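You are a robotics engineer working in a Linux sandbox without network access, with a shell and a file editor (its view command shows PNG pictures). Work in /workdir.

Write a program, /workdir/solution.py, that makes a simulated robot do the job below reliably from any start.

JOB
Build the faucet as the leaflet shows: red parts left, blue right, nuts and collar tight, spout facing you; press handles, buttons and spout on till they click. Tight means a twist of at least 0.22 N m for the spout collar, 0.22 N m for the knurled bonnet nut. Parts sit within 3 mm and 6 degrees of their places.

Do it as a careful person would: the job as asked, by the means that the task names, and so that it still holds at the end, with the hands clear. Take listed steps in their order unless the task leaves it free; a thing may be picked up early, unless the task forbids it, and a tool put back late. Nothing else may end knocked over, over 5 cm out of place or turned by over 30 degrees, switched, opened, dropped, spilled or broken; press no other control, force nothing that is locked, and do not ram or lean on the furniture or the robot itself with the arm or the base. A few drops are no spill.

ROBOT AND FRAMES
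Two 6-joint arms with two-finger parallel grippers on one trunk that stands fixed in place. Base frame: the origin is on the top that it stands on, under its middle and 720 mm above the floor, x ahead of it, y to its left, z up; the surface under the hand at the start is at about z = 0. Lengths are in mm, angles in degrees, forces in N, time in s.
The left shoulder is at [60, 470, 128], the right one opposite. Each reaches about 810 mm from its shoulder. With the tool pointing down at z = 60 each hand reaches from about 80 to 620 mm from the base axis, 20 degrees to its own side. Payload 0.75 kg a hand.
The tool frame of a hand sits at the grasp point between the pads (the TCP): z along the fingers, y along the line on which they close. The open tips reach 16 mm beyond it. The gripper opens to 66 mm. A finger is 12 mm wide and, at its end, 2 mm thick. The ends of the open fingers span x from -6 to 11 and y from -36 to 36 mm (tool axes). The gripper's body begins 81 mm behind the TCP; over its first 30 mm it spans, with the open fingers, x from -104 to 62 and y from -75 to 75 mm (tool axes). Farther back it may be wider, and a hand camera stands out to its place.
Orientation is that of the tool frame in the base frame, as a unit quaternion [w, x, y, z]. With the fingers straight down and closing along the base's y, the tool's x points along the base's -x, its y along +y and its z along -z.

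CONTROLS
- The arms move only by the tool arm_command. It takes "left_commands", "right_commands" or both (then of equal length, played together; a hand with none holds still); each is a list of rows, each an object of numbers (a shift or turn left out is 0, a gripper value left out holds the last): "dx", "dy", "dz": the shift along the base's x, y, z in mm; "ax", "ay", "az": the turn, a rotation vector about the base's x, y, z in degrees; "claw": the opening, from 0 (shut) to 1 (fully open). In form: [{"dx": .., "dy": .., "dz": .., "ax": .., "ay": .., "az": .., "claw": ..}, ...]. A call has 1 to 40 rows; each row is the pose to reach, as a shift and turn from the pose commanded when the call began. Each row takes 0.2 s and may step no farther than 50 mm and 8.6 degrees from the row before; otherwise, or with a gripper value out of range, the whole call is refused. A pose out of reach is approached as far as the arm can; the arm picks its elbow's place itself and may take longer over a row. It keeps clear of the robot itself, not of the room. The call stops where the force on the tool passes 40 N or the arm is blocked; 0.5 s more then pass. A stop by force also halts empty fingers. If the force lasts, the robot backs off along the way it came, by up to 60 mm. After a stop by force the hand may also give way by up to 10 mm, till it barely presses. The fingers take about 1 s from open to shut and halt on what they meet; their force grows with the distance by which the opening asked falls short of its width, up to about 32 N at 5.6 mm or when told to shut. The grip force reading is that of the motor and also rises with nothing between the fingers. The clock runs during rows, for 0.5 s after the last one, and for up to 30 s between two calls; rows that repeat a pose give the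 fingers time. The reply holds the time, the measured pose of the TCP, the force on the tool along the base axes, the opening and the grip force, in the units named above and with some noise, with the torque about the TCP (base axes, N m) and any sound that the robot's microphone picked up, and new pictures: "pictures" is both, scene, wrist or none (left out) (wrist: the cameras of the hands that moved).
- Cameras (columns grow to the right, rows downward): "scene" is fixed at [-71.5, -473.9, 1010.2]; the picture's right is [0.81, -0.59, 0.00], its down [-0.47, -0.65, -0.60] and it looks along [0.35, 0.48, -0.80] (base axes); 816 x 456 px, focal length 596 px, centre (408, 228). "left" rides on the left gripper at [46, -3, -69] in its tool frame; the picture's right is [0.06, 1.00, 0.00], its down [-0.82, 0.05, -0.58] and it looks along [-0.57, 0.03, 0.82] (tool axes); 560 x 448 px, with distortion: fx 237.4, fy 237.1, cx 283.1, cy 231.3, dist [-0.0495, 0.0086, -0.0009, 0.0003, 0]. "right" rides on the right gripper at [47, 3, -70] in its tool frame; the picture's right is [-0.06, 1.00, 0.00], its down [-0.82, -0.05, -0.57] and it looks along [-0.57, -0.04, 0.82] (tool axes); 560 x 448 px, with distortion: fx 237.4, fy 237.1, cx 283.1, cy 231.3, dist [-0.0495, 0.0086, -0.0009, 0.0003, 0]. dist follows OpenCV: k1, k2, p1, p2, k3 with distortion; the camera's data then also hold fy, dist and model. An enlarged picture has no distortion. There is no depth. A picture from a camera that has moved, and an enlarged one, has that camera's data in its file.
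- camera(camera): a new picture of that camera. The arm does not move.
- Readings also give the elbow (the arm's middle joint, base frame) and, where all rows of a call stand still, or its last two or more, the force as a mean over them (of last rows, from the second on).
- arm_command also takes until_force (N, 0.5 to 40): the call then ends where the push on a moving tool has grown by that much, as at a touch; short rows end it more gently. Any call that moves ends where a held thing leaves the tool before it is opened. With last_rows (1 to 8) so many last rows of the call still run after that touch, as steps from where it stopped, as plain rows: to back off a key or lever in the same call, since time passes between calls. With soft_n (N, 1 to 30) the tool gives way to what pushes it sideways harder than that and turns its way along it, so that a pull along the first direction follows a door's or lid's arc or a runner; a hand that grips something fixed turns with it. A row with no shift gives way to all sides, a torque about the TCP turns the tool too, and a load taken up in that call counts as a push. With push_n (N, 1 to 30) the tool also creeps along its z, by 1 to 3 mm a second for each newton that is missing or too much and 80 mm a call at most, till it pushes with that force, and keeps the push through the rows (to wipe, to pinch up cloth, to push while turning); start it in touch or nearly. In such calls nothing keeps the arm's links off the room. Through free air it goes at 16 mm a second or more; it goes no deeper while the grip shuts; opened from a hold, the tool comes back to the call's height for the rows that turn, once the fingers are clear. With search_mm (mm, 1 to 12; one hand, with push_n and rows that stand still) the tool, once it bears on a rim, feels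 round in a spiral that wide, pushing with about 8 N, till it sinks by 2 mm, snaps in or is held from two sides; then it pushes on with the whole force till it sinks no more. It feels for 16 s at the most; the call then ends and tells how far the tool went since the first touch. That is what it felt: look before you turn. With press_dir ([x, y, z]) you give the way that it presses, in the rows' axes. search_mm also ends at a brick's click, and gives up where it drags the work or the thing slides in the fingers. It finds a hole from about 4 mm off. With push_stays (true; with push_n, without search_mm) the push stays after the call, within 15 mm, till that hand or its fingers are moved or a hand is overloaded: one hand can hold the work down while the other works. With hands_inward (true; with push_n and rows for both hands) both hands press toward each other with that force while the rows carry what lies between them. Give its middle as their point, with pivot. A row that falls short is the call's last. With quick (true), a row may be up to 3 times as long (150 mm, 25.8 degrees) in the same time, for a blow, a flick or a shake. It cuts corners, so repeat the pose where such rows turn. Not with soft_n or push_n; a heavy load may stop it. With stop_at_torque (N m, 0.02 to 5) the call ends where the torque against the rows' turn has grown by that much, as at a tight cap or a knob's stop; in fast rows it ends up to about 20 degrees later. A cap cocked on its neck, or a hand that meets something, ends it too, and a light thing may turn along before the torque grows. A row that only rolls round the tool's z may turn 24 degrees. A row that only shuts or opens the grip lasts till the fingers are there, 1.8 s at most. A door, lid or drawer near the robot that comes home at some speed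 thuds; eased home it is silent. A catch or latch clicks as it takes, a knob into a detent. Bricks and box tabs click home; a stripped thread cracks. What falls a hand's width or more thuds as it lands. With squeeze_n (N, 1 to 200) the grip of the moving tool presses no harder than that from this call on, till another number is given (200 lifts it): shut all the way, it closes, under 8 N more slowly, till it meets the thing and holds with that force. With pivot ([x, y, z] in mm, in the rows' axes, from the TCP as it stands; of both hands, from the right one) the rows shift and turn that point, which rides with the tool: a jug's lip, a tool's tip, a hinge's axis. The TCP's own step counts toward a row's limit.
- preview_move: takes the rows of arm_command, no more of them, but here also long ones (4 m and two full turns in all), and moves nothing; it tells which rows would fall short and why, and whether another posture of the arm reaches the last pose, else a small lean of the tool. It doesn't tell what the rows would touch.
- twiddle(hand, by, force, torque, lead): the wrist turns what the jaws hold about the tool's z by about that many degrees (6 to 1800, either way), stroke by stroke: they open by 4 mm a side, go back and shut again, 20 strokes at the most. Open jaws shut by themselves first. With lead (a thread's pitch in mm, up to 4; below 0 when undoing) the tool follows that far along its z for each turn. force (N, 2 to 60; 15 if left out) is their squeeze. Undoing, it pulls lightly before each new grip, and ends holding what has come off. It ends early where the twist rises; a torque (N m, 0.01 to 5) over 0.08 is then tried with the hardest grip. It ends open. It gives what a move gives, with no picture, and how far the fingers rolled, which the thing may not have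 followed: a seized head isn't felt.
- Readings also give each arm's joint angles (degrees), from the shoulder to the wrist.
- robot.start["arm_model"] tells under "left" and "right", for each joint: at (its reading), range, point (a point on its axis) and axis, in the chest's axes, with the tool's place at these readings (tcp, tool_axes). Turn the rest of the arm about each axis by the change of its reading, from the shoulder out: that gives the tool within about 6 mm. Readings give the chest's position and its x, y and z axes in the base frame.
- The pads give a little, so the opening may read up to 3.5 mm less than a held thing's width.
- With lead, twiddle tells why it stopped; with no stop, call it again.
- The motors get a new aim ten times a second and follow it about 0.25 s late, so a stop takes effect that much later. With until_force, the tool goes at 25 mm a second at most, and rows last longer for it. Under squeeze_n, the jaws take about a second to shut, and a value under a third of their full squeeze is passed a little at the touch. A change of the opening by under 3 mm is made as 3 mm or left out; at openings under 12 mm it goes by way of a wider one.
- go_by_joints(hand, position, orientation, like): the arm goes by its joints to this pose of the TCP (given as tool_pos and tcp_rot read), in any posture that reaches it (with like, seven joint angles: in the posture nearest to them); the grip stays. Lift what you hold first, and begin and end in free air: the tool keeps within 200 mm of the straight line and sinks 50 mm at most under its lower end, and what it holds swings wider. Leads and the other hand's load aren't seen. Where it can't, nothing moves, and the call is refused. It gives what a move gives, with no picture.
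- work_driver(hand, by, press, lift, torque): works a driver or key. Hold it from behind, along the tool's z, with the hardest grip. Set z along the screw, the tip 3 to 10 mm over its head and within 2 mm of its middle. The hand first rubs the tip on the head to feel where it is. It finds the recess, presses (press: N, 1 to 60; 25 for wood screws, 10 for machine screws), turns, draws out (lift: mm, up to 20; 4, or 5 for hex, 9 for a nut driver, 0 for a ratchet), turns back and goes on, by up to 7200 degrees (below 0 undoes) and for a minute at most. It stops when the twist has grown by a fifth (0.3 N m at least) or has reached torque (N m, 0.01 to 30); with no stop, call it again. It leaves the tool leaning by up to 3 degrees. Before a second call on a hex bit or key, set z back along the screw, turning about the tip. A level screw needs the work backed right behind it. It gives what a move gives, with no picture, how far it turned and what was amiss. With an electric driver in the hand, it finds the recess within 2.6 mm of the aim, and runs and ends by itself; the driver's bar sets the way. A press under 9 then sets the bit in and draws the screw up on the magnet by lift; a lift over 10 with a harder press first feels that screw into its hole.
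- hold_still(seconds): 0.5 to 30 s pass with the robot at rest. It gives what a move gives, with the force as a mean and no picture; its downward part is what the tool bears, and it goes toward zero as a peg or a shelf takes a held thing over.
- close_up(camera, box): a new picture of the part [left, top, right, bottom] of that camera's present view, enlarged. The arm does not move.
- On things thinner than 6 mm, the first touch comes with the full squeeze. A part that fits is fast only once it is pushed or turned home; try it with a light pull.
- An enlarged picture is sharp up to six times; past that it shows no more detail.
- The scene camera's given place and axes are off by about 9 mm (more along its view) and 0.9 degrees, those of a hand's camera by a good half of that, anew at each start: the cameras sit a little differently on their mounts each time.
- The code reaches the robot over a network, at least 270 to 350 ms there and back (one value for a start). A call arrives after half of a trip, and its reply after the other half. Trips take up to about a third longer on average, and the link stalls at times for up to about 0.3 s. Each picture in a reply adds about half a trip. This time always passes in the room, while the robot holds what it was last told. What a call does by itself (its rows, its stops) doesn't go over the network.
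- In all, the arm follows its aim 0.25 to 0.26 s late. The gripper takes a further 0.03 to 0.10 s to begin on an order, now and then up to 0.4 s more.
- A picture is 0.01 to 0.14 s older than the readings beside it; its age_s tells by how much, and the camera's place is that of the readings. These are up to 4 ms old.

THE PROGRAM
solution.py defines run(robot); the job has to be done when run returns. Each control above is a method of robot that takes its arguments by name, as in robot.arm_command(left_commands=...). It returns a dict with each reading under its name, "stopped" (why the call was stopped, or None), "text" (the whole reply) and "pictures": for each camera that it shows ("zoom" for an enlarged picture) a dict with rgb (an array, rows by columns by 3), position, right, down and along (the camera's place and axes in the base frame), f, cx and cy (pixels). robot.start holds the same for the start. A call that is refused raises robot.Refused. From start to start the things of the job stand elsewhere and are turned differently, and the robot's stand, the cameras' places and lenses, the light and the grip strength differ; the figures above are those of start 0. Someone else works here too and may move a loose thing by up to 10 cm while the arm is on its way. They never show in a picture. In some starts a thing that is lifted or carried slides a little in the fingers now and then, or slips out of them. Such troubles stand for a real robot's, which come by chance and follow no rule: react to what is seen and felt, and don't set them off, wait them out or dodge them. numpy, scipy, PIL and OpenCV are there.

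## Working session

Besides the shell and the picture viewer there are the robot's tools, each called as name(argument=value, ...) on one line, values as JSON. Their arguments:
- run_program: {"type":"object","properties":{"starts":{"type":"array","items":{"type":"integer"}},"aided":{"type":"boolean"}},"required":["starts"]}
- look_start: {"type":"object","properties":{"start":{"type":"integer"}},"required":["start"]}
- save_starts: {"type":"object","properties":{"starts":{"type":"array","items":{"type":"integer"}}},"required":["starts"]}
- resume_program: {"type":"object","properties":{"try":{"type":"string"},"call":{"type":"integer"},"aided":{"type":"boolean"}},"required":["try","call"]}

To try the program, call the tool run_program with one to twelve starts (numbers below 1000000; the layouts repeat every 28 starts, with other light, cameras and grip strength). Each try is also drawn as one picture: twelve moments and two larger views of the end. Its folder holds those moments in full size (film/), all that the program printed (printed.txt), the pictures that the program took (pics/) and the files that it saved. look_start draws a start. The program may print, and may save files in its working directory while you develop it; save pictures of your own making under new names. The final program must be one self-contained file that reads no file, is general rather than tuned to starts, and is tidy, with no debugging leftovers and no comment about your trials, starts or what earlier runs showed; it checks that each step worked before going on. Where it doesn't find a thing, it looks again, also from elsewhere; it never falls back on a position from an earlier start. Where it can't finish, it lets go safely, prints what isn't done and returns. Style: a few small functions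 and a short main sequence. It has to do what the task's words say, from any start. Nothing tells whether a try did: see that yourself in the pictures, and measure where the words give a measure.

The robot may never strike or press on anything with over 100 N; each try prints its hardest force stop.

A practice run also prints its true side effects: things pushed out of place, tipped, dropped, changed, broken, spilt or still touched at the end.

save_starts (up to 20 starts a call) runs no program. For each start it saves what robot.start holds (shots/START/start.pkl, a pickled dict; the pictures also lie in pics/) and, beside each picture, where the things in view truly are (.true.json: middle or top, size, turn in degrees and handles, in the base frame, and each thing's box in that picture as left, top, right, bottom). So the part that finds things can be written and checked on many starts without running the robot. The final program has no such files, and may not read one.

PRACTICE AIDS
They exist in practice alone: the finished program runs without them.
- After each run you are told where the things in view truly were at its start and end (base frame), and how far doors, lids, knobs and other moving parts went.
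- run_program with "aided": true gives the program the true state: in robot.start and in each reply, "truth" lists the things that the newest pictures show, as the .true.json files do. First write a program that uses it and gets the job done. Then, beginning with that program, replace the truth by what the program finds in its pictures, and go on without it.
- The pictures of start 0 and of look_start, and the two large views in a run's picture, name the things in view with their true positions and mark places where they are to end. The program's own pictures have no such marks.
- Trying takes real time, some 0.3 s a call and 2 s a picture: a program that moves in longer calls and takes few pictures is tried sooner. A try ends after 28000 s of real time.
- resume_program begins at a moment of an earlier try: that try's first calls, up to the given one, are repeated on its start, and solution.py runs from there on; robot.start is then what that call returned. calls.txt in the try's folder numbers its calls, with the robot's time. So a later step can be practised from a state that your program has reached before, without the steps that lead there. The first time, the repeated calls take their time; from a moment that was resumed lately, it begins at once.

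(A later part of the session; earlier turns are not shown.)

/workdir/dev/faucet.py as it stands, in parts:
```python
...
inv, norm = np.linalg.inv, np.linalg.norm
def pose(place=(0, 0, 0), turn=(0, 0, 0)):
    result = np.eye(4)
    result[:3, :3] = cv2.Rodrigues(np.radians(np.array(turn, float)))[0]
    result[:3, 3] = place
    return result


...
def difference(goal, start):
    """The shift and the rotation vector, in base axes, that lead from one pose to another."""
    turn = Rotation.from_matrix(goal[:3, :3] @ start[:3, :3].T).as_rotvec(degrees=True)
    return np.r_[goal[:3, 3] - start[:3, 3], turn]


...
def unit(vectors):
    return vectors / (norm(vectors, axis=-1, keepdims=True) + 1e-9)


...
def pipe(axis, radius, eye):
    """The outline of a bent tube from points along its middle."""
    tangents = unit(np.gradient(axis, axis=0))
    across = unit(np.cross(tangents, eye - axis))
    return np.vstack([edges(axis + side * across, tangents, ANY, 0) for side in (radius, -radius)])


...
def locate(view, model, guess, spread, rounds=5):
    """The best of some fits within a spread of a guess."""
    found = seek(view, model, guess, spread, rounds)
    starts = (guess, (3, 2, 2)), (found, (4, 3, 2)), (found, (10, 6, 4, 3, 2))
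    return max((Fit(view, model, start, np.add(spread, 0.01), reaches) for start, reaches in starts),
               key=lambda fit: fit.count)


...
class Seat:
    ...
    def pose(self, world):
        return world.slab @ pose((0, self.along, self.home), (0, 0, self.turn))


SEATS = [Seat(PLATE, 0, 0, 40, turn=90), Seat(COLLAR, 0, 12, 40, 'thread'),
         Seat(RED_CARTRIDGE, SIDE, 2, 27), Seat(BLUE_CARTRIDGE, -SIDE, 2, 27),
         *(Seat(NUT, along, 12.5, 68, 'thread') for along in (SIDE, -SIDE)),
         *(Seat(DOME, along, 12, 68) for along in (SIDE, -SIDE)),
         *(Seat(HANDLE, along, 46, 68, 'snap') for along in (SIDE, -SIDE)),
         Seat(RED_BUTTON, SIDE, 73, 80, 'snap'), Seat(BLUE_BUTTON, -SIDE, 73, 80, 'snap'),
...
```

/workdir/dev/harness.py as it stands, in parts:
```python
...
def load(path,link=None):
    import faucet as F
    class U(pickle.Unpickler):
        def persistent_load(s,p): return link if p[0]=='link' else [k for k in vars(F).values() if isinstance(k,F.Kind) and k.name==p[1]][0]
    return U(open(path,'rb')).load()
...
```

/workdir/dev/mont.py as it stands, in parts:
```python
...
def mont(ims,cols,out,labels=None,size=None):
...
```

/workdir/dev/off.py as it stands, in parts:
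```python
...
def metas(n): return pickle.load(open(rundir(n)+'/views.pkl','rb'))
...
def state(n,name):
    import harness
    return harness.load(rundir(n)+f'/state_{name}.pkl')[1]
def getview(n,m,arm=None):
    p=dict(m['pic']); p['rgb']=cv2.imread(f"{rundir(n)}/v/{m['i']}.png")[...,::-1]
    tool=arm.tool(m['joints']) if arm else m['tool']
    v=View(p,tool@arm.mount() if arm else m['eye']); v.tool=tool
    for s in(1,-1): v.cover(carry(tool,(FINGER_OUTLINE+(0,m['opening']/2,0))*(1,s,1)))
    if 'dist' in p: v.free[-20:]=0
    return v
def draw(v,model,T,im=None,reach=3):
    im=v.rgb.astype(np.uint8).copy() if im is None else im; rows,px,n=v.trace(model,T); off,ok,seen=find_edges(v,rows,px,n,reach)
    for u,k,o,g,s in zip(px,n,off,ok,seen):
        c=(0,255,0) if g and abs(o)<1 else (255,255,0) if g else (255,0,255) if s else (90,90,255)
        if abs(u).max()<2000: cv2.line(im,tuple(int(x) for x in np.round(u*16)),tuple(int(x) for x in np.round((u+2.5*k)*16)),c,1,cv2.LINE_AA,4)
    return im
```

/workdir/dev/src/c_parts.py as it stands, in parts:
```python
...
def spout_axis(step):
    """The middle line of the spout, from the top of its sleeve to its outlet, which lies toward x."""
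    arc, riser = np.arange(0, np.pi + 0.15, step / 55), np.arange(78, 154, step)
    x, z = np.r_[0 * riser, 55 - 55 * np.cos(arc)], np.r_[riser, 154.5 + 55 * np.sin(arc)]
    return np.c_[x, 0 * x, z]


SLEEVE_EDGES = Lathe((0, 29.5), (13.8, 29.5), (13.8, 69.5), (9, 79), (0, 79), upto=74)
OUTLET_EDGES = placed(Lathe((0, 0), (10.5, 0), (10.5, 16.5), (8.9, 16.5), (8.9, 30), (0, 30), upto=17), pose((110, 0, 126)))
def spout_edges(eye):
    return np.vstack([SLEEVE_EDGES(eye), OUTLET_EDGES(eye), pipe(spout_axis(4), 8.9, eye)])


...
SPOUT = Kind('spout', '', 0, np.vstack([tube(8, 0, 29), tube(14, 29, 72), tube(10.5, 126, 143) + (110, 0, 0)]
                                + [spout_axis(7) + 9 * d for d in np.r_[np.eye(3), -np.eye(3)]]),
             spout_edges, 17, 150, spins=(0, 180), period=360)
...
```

View /workdir/out/s.jpg

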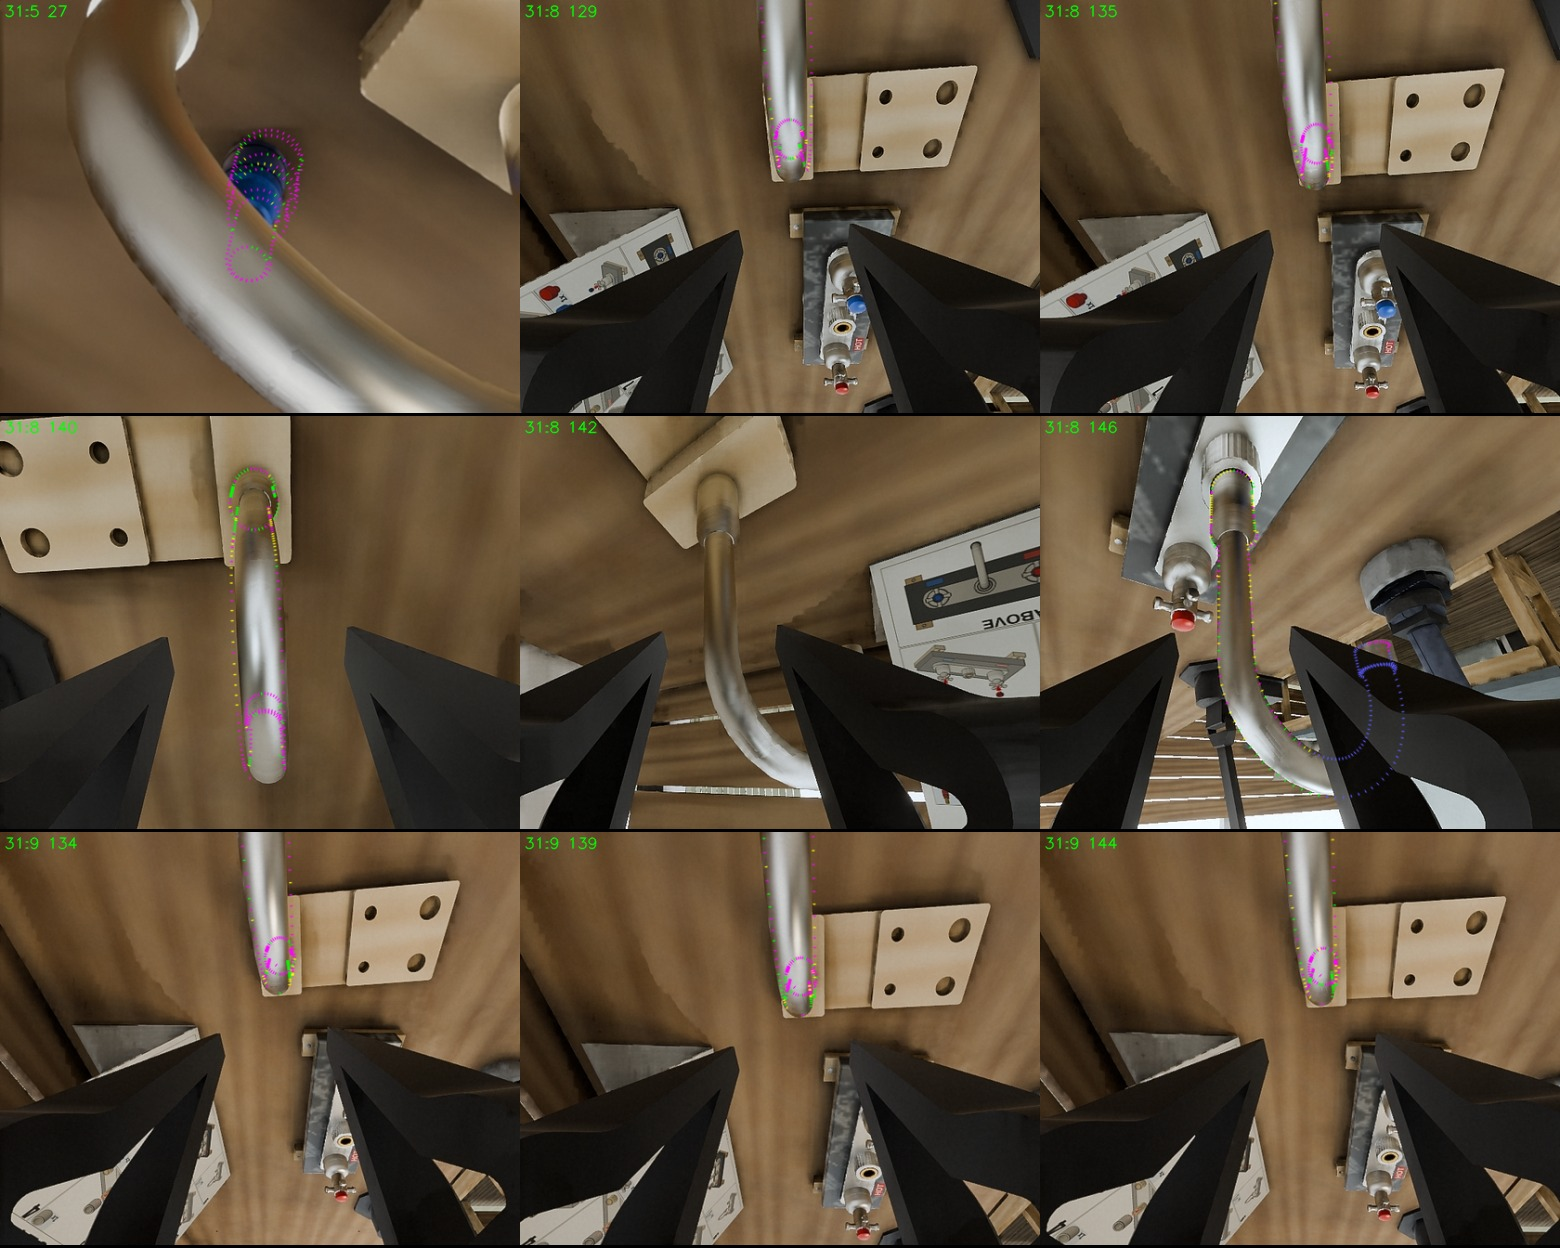

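```bash
cd /workdir/runs; for s in 7 8 9; do grep -B1 INSPECT 031_start$s/dbg.txt | grep -v '^--' | paste - - | sed -E 's/\[[0-9]+ [0-9]+s\] +//g; s/\[2 2 3 4 4 [05]\]//; s/INSPECT.*truth/ T/' | cut -c1-190; done; for s in 8 9; do awk '/SNAP 5/,/SNAP 11/' 031_start$s/dbg.txt | grep -E "PLAN|LOWER to|press|snap" | cut -c1-170; done
```

```text
measure v 52 deck plate  share 0.62 74 moved [ 0.89  1.32  0.94  0.17 -0.36 -0.17]	 T ([286.0, 60.0, 56.0], -90.0, 0, [50.0, 62.0])
measure v 61 collar  share 0.55 89 moved [-0.98  0.04  0.89 -0.05 -0.24 -0.  ]	 T ([285.0, 60.0, 76.0], -51.0, 0, [62.0, 89.0])
measure v 70 red cartridge  share 0.64 135 moved [-0.3   0.02  1.4  -0.28 -0.79 -0.  ]	 T ([285.0, 160.0, 85.0], -79.0, 0, [52.0, 118.0])
measure v 75 blue cartridge  share 0.68 143 moved [ 0.08 -0.2   1.    0.38  0.19 -0.  ]	 T ([285.0, -40.0, 85.0], -163.0, 0, [52.0, 118.0])
measure v 57 deck plate  share 0.58 68 moved [-0.22  0.38  1.1   0.21 -0.41 -0.38]	 T ([285.0, -41.0, 56.0], -90.0, 0, [50.0, 62.0])
measure v 64 collar  share 0.56 91 moved [ 0.12 -0.48  1.29  0.51  1.22  0.01]	 T ([285.0, -40.0, 76.0], -153.0, 0, [62.0, 89.0])
measure v 69 red cartridge  share 0.58 123 moved [ 0.83  0.92  1.67  0.96 -0.16  0.  ]	 T ([285.0, 61.0, 85.0], -85.0, 0, [52.0, 118.0])
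measure v 74 blue cartridge  share 0.74 150 moved [-0.36  0.32  0.87  0.31  0.25  0.  ]	 T ([285.0, -139.0, 85.0], -74.0, 0, [52.0, 118.0])
measure v 81 nut  share 0.48 67 moved [-0.14 -0.88  3.07  1.26 -1.16 -0.  ]	 T ([285.0, 60.0, 73.0], -171.0, 0, [63.0, 82.0])
measure v 92 nut  share 0.46 66 moved [ 0.58 -0.32  2.86  0.99  2.52  0.  ]	 T ([285.0, -140.0, 73.0], 48.0, 0, [63.0, 82.0])
measure v 98 dome  share 0.54 75 moved [-0.21 -0.57  0.39  0.39 -0.13  0.  ]	 T ([285.0, 60.0, 78.0], 138.0, 0, [62.0, 94.0])
measure v 107 dome  share 0.60 88 moved [ 0.21  0.53  0.25 -0.06  0.45 -0.  ]	 T ([285.0, -139.0, 78.0], 39.0, 0, [62.0, 94.0])
measure v 113 handle  share 0.59 102 moved [0.92 0.04 0.11 0.38 0.1  0.53]	 T ([285.0, 60.0, 113.0], -90.0, 0, [96.0, 130.0])
measure v 118 handle  share 0.56 99 moved [ 0.8   0.3  -1.01  0.62  0.37 -0.08]	 T ([285.0, -140.0, 113.0], -90.0, 0, [96.0, 130.0])
measure v 123 red button  share 0.90 45 moved [-0.15 -0.37 -0.03  0.05  2.31 -0.01]	 T ([285.0, 60.0, 132.0], 34.0, 0, [123.0, 141.0])
measure v 128 blue button  share 0.88 51 moved [ 0.42 -0.18 -0.24  0.09  0.71 -0.  ]	 T ([285.0, -140.0, 132.0], -108.0, 0, [123.0, 141.0])
measure v 146 spout  share 0.66 121 moved [ 0.87 -0.16  0.9   0.87  0.6   9.  ]	 T ([232.0, -42.0, 173.0], -88.0, 0, [64.0, 281.0])
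measure v 54 deck plate  share 0.66 78 moved [-0.38  1.21  0.34  0.02  0.03 -0.22]	 T ([284.0, 60.0, 56.0], -90.0, 0, [50.0, 62.0])
measure v 67 collar  share 0.53 86 moved [-0.67 -0.12  1.19 -0.09  0.04  0.  ]	 T ([285.0, 60.0, 76.0], 179.0, 0, [62.0, 89.0])
measure v 76 red cartridge  share 0.67 141 moved [-0.27  0.02  1.5  -0.43 -0.14 -0.  ]	 T ([284.0, 160.0, 85.0], 91.0, 0, [52.0, 118.0])
measure v 81 blue cartridge  share 0.67 139 moved [-0.01 -0.3   0.94  0.08 -0.16 -0.  ]	 T ([285.0, -41.0, 85.0], -13.0, 0, [52.0, 118.0])
measure v 88 nut  share 0.45 65 moved [-0.24 -0.59  1.06  0.11  0.43  0.  ]	 T ([285.0, 160.0, 73.0], -142.0, 0, [63.0, 82.0])
measure v 95 nut  share 0.54 75 moved [ 0.12  0.36  3.53  0.84  1.66 -0.01]	 T ([285.0, -40.0, 73.0], -101.0, 0, [63.0, 82.0])
measure v 100 dome  share 0.56 78 moved [ 0.1  -0.05  0.28  0.13  0.47  0.  ]	 T ([285.0, 160.0, 78.0], 156.0, 0, [62.0, 94.0])
measure v 105 dome  share 0.48 71 moved [-1.16 -0.23  1.05 -0.24  0.24  0.  ]	 T ([284.0, -41.0, 78.0], 121.0, 0, [62.0, 94.0])
measure v 114 handle  share 0.60 107 moved [ 0.36 -0.36 -0.15 -0.27  0.28 -0.26]	 T ([285.0, 160.0, 113.0], 90.0, 0, [96.0, 130.0])
measure v 119 handle  share 0.53 93 moved [ 0.19  0.61 -0.42  0.11  0.28  0.13]	 T ([285.0, -40.0, 113.0], -180.0, 0, [96.0, 130.0])
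measure v 128 red button  share 0.93 54 moved [ 0.16  0.04 -0.73 -0.11  0.66 -0.  ]	 T ([285.0, 160.0, 132.0], -20.0, 0, [123.0, 141.0])
measure v 133 blue button  share 0.89 47 moved [-0.38  0.11  0.01 -0.54  0.16 -0.  ]	 T ([285.0, -40.0, 132.0], -140.0, 0, [123.0, 141.0])
[482 1171s] PLAN dome [ 64.47 127.97   0.  ] left True cost 2.1 lean 0 [286.61  57.03  62.  ] 0.4s
[511 1226s]    press 5 {} 2s went [  0.26  -1.39 -14.19  -0.09  -0.04  -0.03] open 46.7 gf 28.5 F [-0.2 -0.7  2.7] M [0.18 0.17 0.03] {}
[516 1233s]   LOWER to [-0.09 -0.21  0.56 -0.14 -0.09  0.07] 
[517 1235s]    press 1 {} 2s went [0. 0. 0. 0. 0. 0.] open 46.7 gf 28.7 F [-0.6  1.4  1.8] M [-0.24 -0.16 -0.01] {}
[523 1241s] PLAN dome [457.19 112.55   0.  ] left False cost 9.9 lean 0 [140.   0.   0.] 3.1s
[540 1278s]    press 2 {} 2s went [ 0.23  0.26 -4.91  0.   -0.01  0.21] open 47.5 gf 29.2 F [ 1.1 -0.2  7.5] M [ 0.36 -0.1   0.03] {}
[544 1285s] PLAN dome [139.98  -0.33   0.  ] right True cost 2.2 lean 0 [ 285.05 -142.96   62.  ] 0.3s
[571 1335s]   LOWER to [ 0.4   0.42  0.78  0.11 -0.03  0.29] 
[572 1337s]    press 1 {} 2s went [-0.01 -0.09 -0.01  0.08 -0.05  0.01] open 47.5 gf 28.9 F [0.4 1.4 1.5] M [ 0.11 -0.14  0.07] {}
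[578 1343s] PLAN handle [407.04 -34.99   0.  ] right True cost 4.6 lean 12 [286.61  57.03  96.  ] 0.1s
[609 1392s]    press 5 {} 2s went [-0.35  0.1  -4.15  0.99 -0.49  0.15] open 26.5 gf 29.3 F [ 5.6 15.7  7.2] M [-0.3   0.23  0.01] {}
[609 1392s]   LOWER to [ 0.6  -0.    2.38  1.   -0.79  0.05] 
[610 1395s]    press 12 {} 2s went [-0.36 -0.4  -0.38  1.1  -0.44  0.31] open 26.5 gf 29.1 F [ 2.1  6.6 14. ] M [-0.54  0.31  0.02] {}
[611 1397s]    press 20 {} 2s went [-0.19 -0.48 -1.57  1.2  -0.53  0.05] open 26.5 gf 28.8 F [-1.3 -2.  22.3] M [-0.97  0.4  -0.07] {'heard': 'snap'}
[612 1398s]    press 1 {} 1s went [ 0.65  0.52  0.25 -0.76  0.27 -0.05] open 26.5 gf 28.4 F [ -5.  -12.1   1.8] M [0.1  0.13 0.11] {}
[618 1404s] PLAN handle [ 473.16 -516.79    0.  ] right True cost 0.7 lean 0 [ 285.05 -142.96   96.  ] 0.1s
[642 1449s]   LOWER to [ 0.46  0.09  2.28 -0.08 -0.05 -0.18] 
[643 1452s]    press 12 {} 2s went [ 0.34  0.72 -1.36  0.46 -0.21  0.17] open 26.2 gf 29.0 F [-0.9 -0.9 13.5] M [-0.07 -0.08  0.01] {}
[644 1454s]    press 20 {} 2s went [ 0.05 -0.69 -0.83  0.3  -0.1  -0.04] open 26.2 gf 29.0 F [-2.8 -5.  20.4] M [-0.26  0.1   0.04] {'heard': 'snap'}
[645 1456s]    press 1 {} 2s went [ 0.15 -0.05  0.15 -0.65  0.46  0.01] open 26.2 gf 28.7 F [-2.7 -3.3 -0.8] M [ 0.43 -0.3  -0.05] {}
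[651 1462s] PLAN red button [ 174.77 -409.75    0.  ] right True cost 5.5 lean 12 [286.61  57.03 123.  ] 0.4s
[670 1497s]    press 5 {} 2s went [-0.21 -0.15 -0.11  0.44 -0.27  0.  ] open 19.4 gf 29.0 F [ 5.4 13.9  7.1] M [-0.28  0.12  0.02] {}
[671 1503s]    press 8 {'search_mm': 4} 6s went [-2.02  0.31 -7.81  1.87 -0.93  0.74] open 19.4 gf 29.6 F [3.  7.4 4. ] M [-0.27  0.26  0.02] {'the right tool went since 
[671 1503s]   LOWER to [ 0.06 -0.25  0.79  2.53 -1.55  0.17] 
[672 1505s]    press 1 {} 2s went [ 0.29  0.32 -0.3   0.17 -0.15 -0.06] open 19.4 gf 29.4 F [ 3.8 10.   8.9] M [-0.34  0.19 -0.04] {}
[678 1510s] PLAN blue button [ 485.04 -359.71    0.  ] right True cost 1.0 lean 0 [ 285.05 -142.96  123.  ] 0.3s
[702 1555s]   LOWER to [ 0.05 -0.8   2.21  0.24 -0.23  0.21] 
[703 1557s]    press 12 {} 2s went [ 0.65  0.52 -2.03  0.33 -0.23 -0.41] open 19.4 gf 28.6 F [-0.8 -2.5 12.7] M [-0.17  0.08  0.03] {'heard': 'snap'}
[704 1559s]    press 1 {} 1s went [ 0.01  0.09  0.02 -0.24  0.17 -0.2 ] open 19.4 gf 28.9 F [-1.3 -3.5  0.6] M [ 0.29 -0.19  0.01] {}
[488 1174s] PLAN dome [266.19 556.14   0.  ] left True cost 1.8 lean 0 [281.08 161.01  62.  ] 0.3s
[516 1227s]   LOWER to [ 0.17 -0.29  0.4  -0.29  0.   -0.2 ] 
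[517 1229s]    press 1 {} 2s went [-0.2   0.3   0.11  0.08  0.05  0.4 ] open 47.8 gf 32.7 F [-0.7  0.1  0.5] M [-0.31 -0.09  0.04] {}
[523 1235s] PLAN dome [441.37 390.57  -0.  ] left True cost 5.1 lean 12 [281.82 -38.99  62.  ] 0.3s
[549 1282s]   LOWER to [-1.16 -0.53  0.65 -0.18  0.26 -0.29] 
[550 1284s]    press 1 {} 2s went [0. 0. 0. 0. 0. 0.] open 48.0 gf 32.7 F [-3.5  6.7  3.1] M [-0.22 -0.07  0.06] {}
[556 1290s] PLAN handle [  28.66 -190.46    0.  ] right False cost 7.3 lean 0 [140.   0.   0.] 1.1s
[575 1334s]    press 2 {} 2s went [ 0.21 -0.1  -4.18 -0.2   0.04 -0.08] open 27.9 gf 32.5 F [-1.6  0.1  8.6] M [-0.3   0.13 -0.02] {}
[579 1341s] PLAN handle [138.93   0.07   0.  ] left True cost 0.7 lean 0 [281.08 161.01  96.  ] 0.1s
[600 1383s]   LOWER to [ 0.22 -0.06  2.77 -0.22 -0.23  0.08] 
[601 1385s]    press 12 {} 2s went [ 0.58 -0.71 -2.27 -0.64 -0.47 -0.09] open 27.9 gf 32.7 F [ 0.1  1.2 13.6] M [0.14 0.03 0.03] {}
[602 1388s]    press 20 {} 2s went [ 0.2   0.3  -1.02 -0.19 -0.25 -0.02] open 27.9 gf 32.8 F [-0.7  2.  23.2] M [0.4  0.18 0.  ] {'heard': 'snap'}
[603 1389s]    press 1 {} 2s went [-0.19  0.21  0.05  0.49  0.35 -0.1 ] open 27.9 gf 32.4 F [-0.5  1.8 -4. ] M [-0.41 -0.27 -0.02] {}
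[609 1395s] PLAN handle [ 490.81 -197.69    0.  ] right True cost 1.1 lean 0 [281.82 -38.99  96.  ] 0.0s
[633 1439s]   LOWER to [ 0.41  0.17  3.38 -0.11  0.13 -0.21] 
[634 1441s]    press 12 {} 2s went [ 0.51  0.39 -2.23  0.54 -0.26  0.04] open 27.6 gf 32.9 F [-0.1 -0.9 11.9] M [-0.33  0.17 -0.01] {}
[635 1444s]    press 20 {} 2s went [-0.09  0.19 -1.04  0.45 -0.44  0.16] open 27.6 gf 33.0 F [-1.8 -1.7 23.3] M [-0.51  0.08 -0.03] {'heard': 'snap'}
[636 1445s]    press 1 {} 1s went [-0.21  0.1   0.14 -0.63  0.31 -0.03] open 27.6 gf 33.4 F [-3.2 -6.5  0.7] M [ 0.31 -0.41  0.  ] {}
[642 1451s] PLAN red button [ 197.37 -133.47    0.  ] right False cost 9.0 lean 0 [160.  40.   0.] 3.0s
[659 1483s]    press 2 {} 2s went [ 0.3   0.1  -2.98 -0.31 -0.03  0.03] open 19.2 gf 33.2 F [-1.   2.1  8.9] M [-0.12  0.16 -0.04] {}
[663 1490s] PLAN red button [160.18  40.83   0.  ] left True cost 1.1 lean 0 [281.08 161.01 123.  ] 0.4s
[682 1526s]   LOWER to [-0.23 -0.4   3.99  0.11  0.11 -0.18] 
[683 1529s]    press 12 {} 2s went [ 0.49  0.2  -3.98 -0.7  -0.74 -0.06] open 19.5 gf 32.5 F [ 1.9 -0.5 15.5] M [0.3  0.37 0.  ] {'heard': 'snap'}
[684 1530s]    press 1 {} 2s went [-0.   0.1  0.1 -0.   0.  -0. ] open 19.5 gf 32.9 F [-1.6  2.9 -2.7] M [-0.36 -0.13 -0.01] {}
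[690 1536s] PLAN blue button [ 423.45 -388.28    0.  ] right True cost 4.9 lean 12 [281.82 -38.99 123.  ] 0.8s
[710 1580s]   LOWER to [-0.35  0.36  1.4  -0.09 -0.27  0.05] 
[711 1583s]    press 12 {} 2s went [-0.19  0.08 -1.23  0.28 -0.44  0.2 ] open 19.2 gf 33.5 F [ 0.5  5.3 15.8] M [-0.43  0.29 -0.06] {'heard': 'snap'}
[712 1584s]    press 1 {} 2s went [-0.    0.1   0.01 -0.18  0.07 -0.06] open 19.2 gf 33.3 F [-3.3 -8.7 -1. ] M [ 0.25 -0.13  0.09] {}
```

```bash
cd /workdir/dev; python3 - <<'EOF'
def sub(f,a,b):
    s=open(f).read(); assert s.count(a)==1,(f,a,s.count(a)); open(f,'w').write(s.replace(a,b))
sub('src/c_parts.py',"""    return np.vstack([SLEEVE_EDGES(eye), OUTLET_EDGES(eye), pipe(spout_axis(4), 8.9, eye)])
""","""    rows, middle = np.vstack([SLEEVE_EDGES(eye), OUTLET_EDGES(eye), pipe(spout_axis(4), 8.9, eye)]), spout_axis(4) - eye
    sights = rows[:, :3] - eye
    along = unit(sights) @ middle.T
    behind = (norm(middle, axis=1) ** 2 - along ** 2 < 8 ** 2) & (along < norm(sights, axis=1, keepdims=True) - 10)
    return rows[~behind.any(1)]
""")
EOF
cat > /tmp/a.py <<'EOF'
from off import *
ims=[];tags=[]
for run,sel in (('31:8',[129,135,140,141,146]),('31:9',[134,139,144,151])):
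    M=metas(run); w=state(run,'surveyed')
    for i in sel:
        v=getview(run,M[i]); 
        sp=[t for t in w.things if t.kind is SPOUT][0]; T=sp.pose if i not in(142,146) else SEATS[-1].pose(w)
        for spread in ((6,6,.5,.3,.3,3),(6,6,3,1,1,1)) if i!=146 else ((2,2,3,4,4,5),(2,2,2,.3,.3,6),(2,2,2,1,1,6)):
            f=locate(v,SPOUT.edges,T,spread); print(run,i,spread,'%.2f'%f.share,f.count,difference(f.pose,T),np.sqrt(np.diag(inv(f.weight+1e-4*np.eye(6)))))
        ims.append(draw(v,SPOUT.edges,f.pose)); tags.append(f'{run} {i}')
mont(ims,3,'/workdir/out/s.jpg',tags,(520,416))
EOF
cd ..; dev/py /tmp/a.py
```

```text
31:8 129 (6, 6, 0.5, 0.3, 0.3, 3) 0.57 28 [ 2.66  8.72  1.55 -0.43  0.08 -1.4 ] [88.94  6.7  31.76  1.97 32.99  0.6 ]
31:8 129 (6, 6, 3, 1, 1, 1) 0.58 46 [ -5.69   2.32 -10.93  -1.87   2.18  -1.39] [5.62 0.92 4.86 0.32 2.12 0.45]
31:8 135 (6, 6, 0.5, 0.3, 0.3, 3) 0.65 49 [ 2.63  4.62 -0.84  0.08 -0.47  0.17] [17.8   3.1   6.29  0.97  6.5   0.52]
31:8 135 (6, 6, 3, 1, 1, 1) 0.51 44 [-1.27  0.35  0.13 -0.15  0.69  0.03] [1.83 0.98 2.01 0.33 0.84 0.35]
31:8 140 (6, 6, 0.5, 0.3, 0.3, 3) 0.67 115 [ 0.16  0.86  0.07 -0.14  0.23  0.31] [0.74 0.23 1.14 0.1  0.49 0.32]
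31:8 140 (6, 6, 3, 1, 1, 1) 0.67 115 [ 0.07  0.48  0.41 -0.44  0.27  0.14] [0.68 0.21 1.42 0.1  0.47 0.3 ]
31:8 141 (6, 6, 0.5, 0.3, 0.3, 3) 0.71 120 [-0.57  0.36  0.2  -0.32  0.4   0.2 ] [0.63 0.2  1.09 0.09 0.43 0.28]
31:8 141 (6, 6, 3, 1, 1, 1) 0.73 122 [-0.6   0.19 -0.42 -0.49  0.41  0.03] [0.63 0.2  0.81 0.09 0.42 0.26]
31:8 146 (2, 2, 3, 4, 4, 5) 0.66 121 [ 0.87 -0.16  0.9   0.87  0.6   9.  ] [0.31 0.52 0.32 0.51 0.25 0.34]
31:8 146 (2, 2, 2, 0.3, 0.3, 6) 0.66 122 [ 2.07 -2.11  1.13  0.02  0.14  8.89] [0.34 0.47 0.34 0.47 0.24 0.32]
31:8 146 (2, 2, 2, 1, 1, 6) 0.69 127 [ 2.13 -2.27  0.99 -0.32 -0.02  9.13] [0.32 0.46 0.33 0.47 0.24 0.32]
31:9 134 (6, 6, 0.5, 0.3, 0.3, 3) 0.43 40 [-0.09  9.3  -0.21  0.61  0.32 -0.64] [2.42 0.69 3.65 0.26 1.14 0.5 ]
31:9 134 (6, 6, 3, 1, 1, 1) 0.56 43 [  4.29   5.38 -12.73  -2.46  -1.05  -0.67] [4.73 0.81 4.12 0.31 1.97 0.65]
31:9 139 (6, 6, 0.5, 0.3, 0.3, 3) 0.51 41 [-0.44  0.66  0.08 -0.06  0.11  0.68] [2.97 0.67 2.76 0.25 1.18 0.47]
31:9 139 (6, 6, 3, 1, 1, 1) 0.61 47 [15.19  2.85 -7.12 -2.17 -4.7   1.89] [3.26 0.64 2.46 0.23 1.28 0.31]
31:9 144 (6, 6, 0.5, 0.3, 0.3, 3) 0.54 52 [-0.73  2.15 -1.33 -0.06  0.24  0.46] [1.78 0.68 3.46 0.26 1.02 0.61]
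31:9 144 (6, 6, 3, 1, 1, 1) 0.51 48 [-1.    1.07  0.43 -0.01  0.39  0.06] [2.36 0.66 2.69 0.26 0.99 0.52]
31:9 151 (6, 6, 0.5, 0.3, 0.3, 3) 0.58 42 [ 1.13  1.68  0.03  0.07 -0.28  0.27] [2.68 0.68 3.21 0.25 1.26 0.58]
31:9 151 (6, 6, 3, 1, 1, 1) 0.64 45 [ 1.46  2.3   0.25  0.26 -0.4   0.3 ] [2.52 0.62 3.31 0.23 1.23 0.56]
```

View /workdir/out/s.jpg

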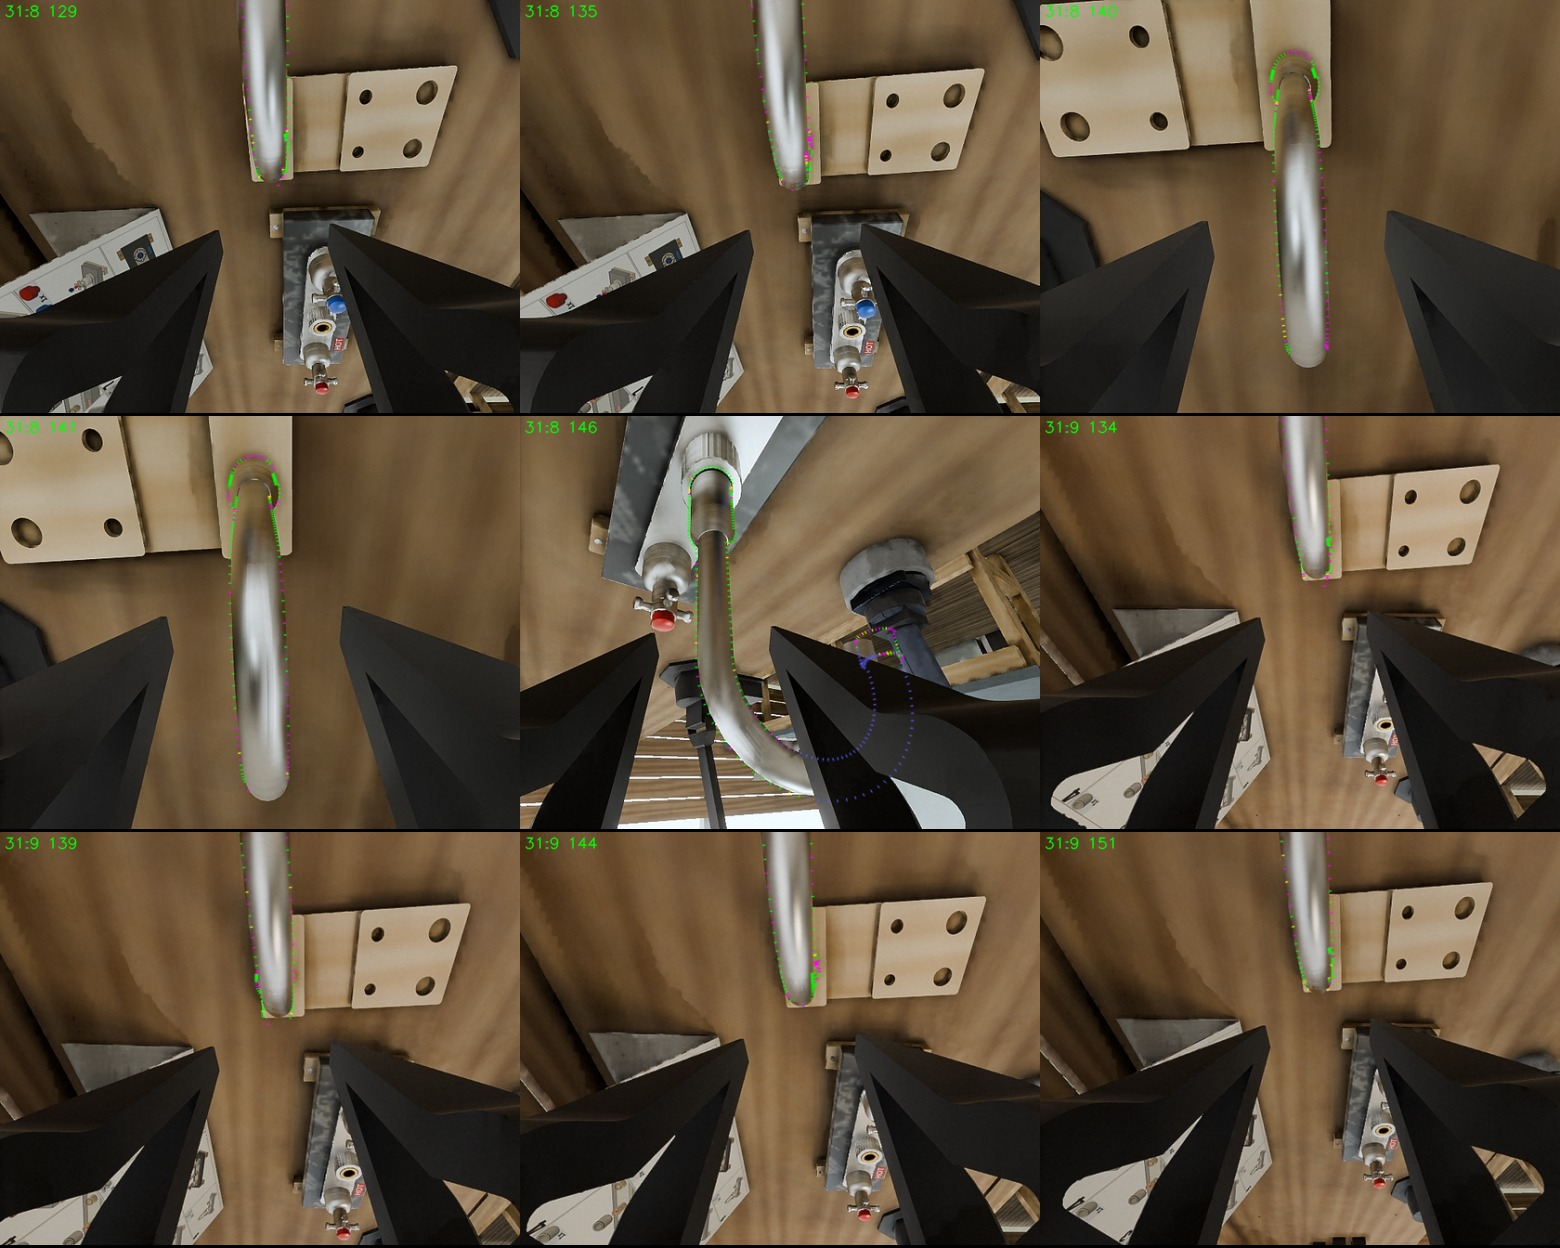

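```bash
cd /workdir; python3 - <<'EOF'
import json,glob
for s in (12,20):
    seen={}
    for f in glob.glob(f'shots/{s}/pics/*.true.json'):
        d=json.load(open(f)); d=d if isinstance(d,list) else d.get('things') or d
        for t in d:
            if 'red' in t['name']: seen[t['name']]={k:v for k,v in t.items() if k!='box'}
    print(s,seen)
EOF
cat dev/plans.py dev/layouts.py; ls shots/12 shots/12/pics
```

```text
12 {'red valve cartridge': {'name': 'red valve cartridge', 'centre': [220.0, -464.0, 10.0], 'size': [20.0, 20.0, 66.0], 'yaw': 105.0, 'tilt': 90, 'foot_top_z': [-4.0, 24.0]}, 'red index button': {'name': 'red index button', 'centre': [389.0, -503.0, 9.0], 'size': [21.0, 21.0, 18.0], 'yaw': -134.0, 'tilt': 180, 'foot_top_z': [0.0, 19.0]}}
20 {'red valve cartridge': {'name': 'red valve cartridge', 'centre': [302.0, -231.0, 33.0], 'size': [20.0, 20.0, 66.0], 'yaw': 16.0, 'tilt': 0, 'foot_top_z': [0.0, 66.0]}, 'red index button': {'name': 'red index button', 'centre': [288.0, -69.0, 10.0], 'size': [21.0, 21.0, 18.0], 'yaw': 4.0, 'tilt': 90, 'foot_top_z': [-4.0, 25.0]}}
from off import *
import harness, copy
L=pickle.load(open('out/layouts.pkl','rb')); K={k.name:k for k in vars(F).values() if isinstance(k,Kind)}
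def world_of(s):
    w=state(13,'surveyed')
    for a in w.arms: a.error=a.error*0
    c,T=L[s]; w.slab=pose((*c,50)); w.things=[Thing(K[n],p) for n,p in T]; w.ceiling=0; w.wall=min(-600,c[1]-700); w.pictures=[]
    return w
if __name__=='__main__':
  for s in map(int,sys.argv[2:]):
    w=world_of(s); out=[]; t0=time.time()
    for seat in SEATS:
        c=[t for t in w.things if t.kind is seat.kind and not t.fitted]
        if sys.argv[1]!='all' and seat.kind.name.split()[-1][:3] not in sys.argv[1]:
            for t in c[:1]: t.pose=seat.pose(w); t.fitted=True
            continue
        if not c: w.things.append(Thing(seat.kind,seat.pose(w))); w.things[-1].fitted=True; continue
        t=choose(w,seat); o=seat.kind.name.split()[-1][:3]+':'
        for n in range(4):
            try: m,direct=plan(w,t,seat.pose(w),seat.entry-seat.home+28)
            except Trouble: o+='FAIL'; break
            o+=f"{m.arm.side[0].upper()}{m.cost:.0f}"+(f"/{180-tilt(m.grip.tool):.0f}" if tilt(m.grip.tool)<179 else '')+('w' if m.grip.width!=t.kind.width else '')+('' if direct else f'>({m.goal[0,3]:.0f},{m.goal[1,3]:.0f},{heading(m.goal[:,0]):.0f})'); t.pose=m.goal
            if direct: break
        t.pose=seat.pose(w); t.fitted=True; out.append(o)
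    print(s,f'y{w.slab[1,3]:.0f}',' '.join(out),'%.0fs'%(time.time()-t0),flush=True)
from off import *
import json, stub
out={}
for s in range(28):
    tr=[]
    for k in (s,s+28):
        for cam in ('scene','left','right'):
            try: tr+=json.load(open(f'shots/{k}/pics/000_{cam}.true.json'))['things']
            except FileNotFoundError: pass
    T=stub.things_from(tr)
    d=pickle.load(open(f'shots/{s}/start.pkl','rb')); p=d['pictures']['scene']
    E=np.eye(4); E[:3,:3]=np.c_[p['right'],p['down'],p['along']]; E[:3,3]=p['position']
    v=View(p,E); v.grain=1
    blk=[t for t in T if t.kind is BLOCK]; sp=[t for t in T if t.kind is SPOUT][0]
    if not blk: blk=[Thing(BLOCK,sp.pose@inv(SOCKET))]; blk[0].pose=pose((*blk[0].pose[:2,3],0),(0,0,heading(blk[0].pose[:,0]))); T+=blk
    f=max((locate(v,slab_edges,pose((x,blk[0].pose[1,3]+dy,50)),(15,15,3,1,1,2),7) for dy in (245,275,305) for x in (185,235,285,335)),key=lambda f:f.count)
    # correct by the true boxes
    off=[]
    for t in json.load(open(f'shots/{s}/pics/000_scene.true.json'))['things']:
        if t['size'][0]<60 and t['size'][2]<70 and 'box' in t:
            b=np.array(t['box'],float); off.append(np.array(t['centre'][:2])-v.cast(np.array([(b[:2]+b[2:])/2]),t['centre'][2])[0,:2])
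    c=v.cast(v.project(f.pose[None,:3,3]),50)[0,:2]+np.median(off,0)
    raw=c.copy(); c=np.round((c-(285,110))/50)*50+(285,110)
    if not any(t.kind is LEAFLET for t in T): T.append(Thing(LEAFLET,pose((500,c[1],0))))
    kinds=[t.kind for t in T]
    print(s,c,raw-c,'%.2f'%f.share,[k.name for k in dict.fromkeys(KIT) if kinds.count(k)!=KIT.count(k)],c[1]-blk[0].pose[1,3])
    out[s]=(c,[(t.kind.name,t.pose) for t in T])
pickle.dump(out,open('out/layouts.pkl','wb'))
shots/12:
pics
start.pkl

shots/12/pics:
000_left.json
000_left.png
000_left.true.json
000_right.json
000_right.png
000_right.true.json
000_scene.json
000_scene.png
000_scene.true.json
```

```bash
cd /workdir; python3 - <<'EOF'
import json,glob,cv2,numpy as np,sys
sys.path.insert(0,'dev'); from mont import mont
ims=[];tags=[]
for s in (12,20):
    for f in sorted(glob.glob(f'shots/{s}/pics/*.true.json')):
        d=json.load(open(f))['things']; im=cv2.imread(f.replace('.true.json','.png'))[...,::-1]
        for t in d:
            if 'red' in t['name'] and t['tilt']>10:
                b=np.array(t['box']); c=((b[:2]+b[2:])/2).astype(int); 
                crop=cv2.getRectSubPix(np.ascontiguousarray(im),(100,80),(float(c[0]),float(c[1]))); ims.append(cv2.resize(crop,None,fx=5,fy=5,interpolation=cv2.INTER_CUBIC)); tags.append(f"{s} {t['name'][-9:]} {f[-16:-10]}")
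mont(ims,3,'out/s.jpg',tags,(500,400))
EOF
```

```text
Traceback (most recent call last):
  File "<stdin>", line 9, in <module>
KeyError: 'box'
```

View /workdir/out/s.jpg

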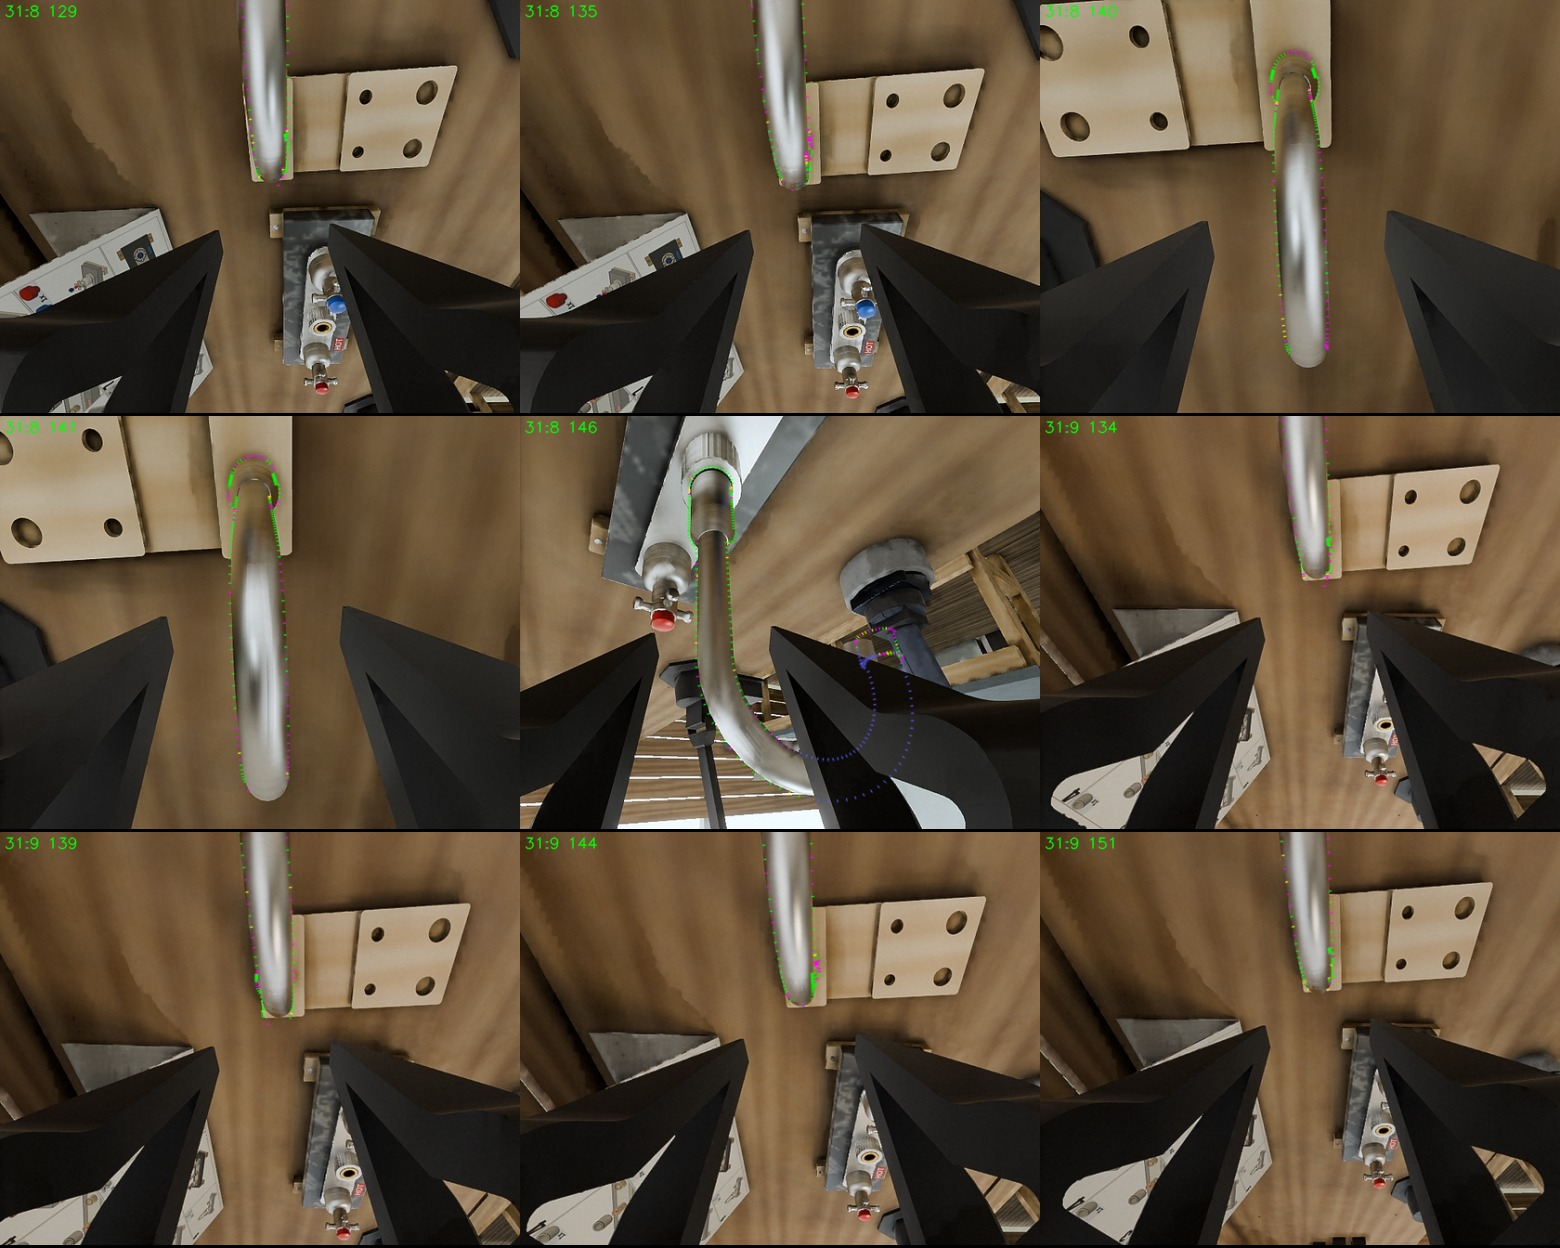

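```bash
cd /workdir; python3 - <<'EOF'
import json,glob,cv2,numpy as np,sys
sys.path.insert(0,'dev'); from mont import mont
ims=[];tags=[]
for s in (12,20):
    for f in sorted(glob.glob(f'shots/{s}/pics/*.true.json')):
        d=json.load(open(f))['things']; im=cv2.imread(f.replace('.true.json','.png'))[...,::-1]
        for t in d:
            if 'red' in t['name'] and t['tilt']>10 and 'box' in t:
                b=np.array(t['box']); c=((b[:2]+b[2:])/2).astype(int); 
                crop=cv2.getRectSubPix(np.ascontiguousarray(im),(100,80),(float(c[0]),float(c[1]))); ims.append(cv2.resize(crop,None,fx=4,fy=4,interpolation=cv2.INTER_CUBIC)); tags.append(f"{s} {t['name'][-9:]} {f[-16:-10]}")
print(tags); mont(ims,3,'out/s.jpg',tags,(400,320))
EOF
```

```text
['12 cartridge _right', '12 ex button _right', '12 cartridge _scene', '20 ex button _right', '20 ex button _scene']
```

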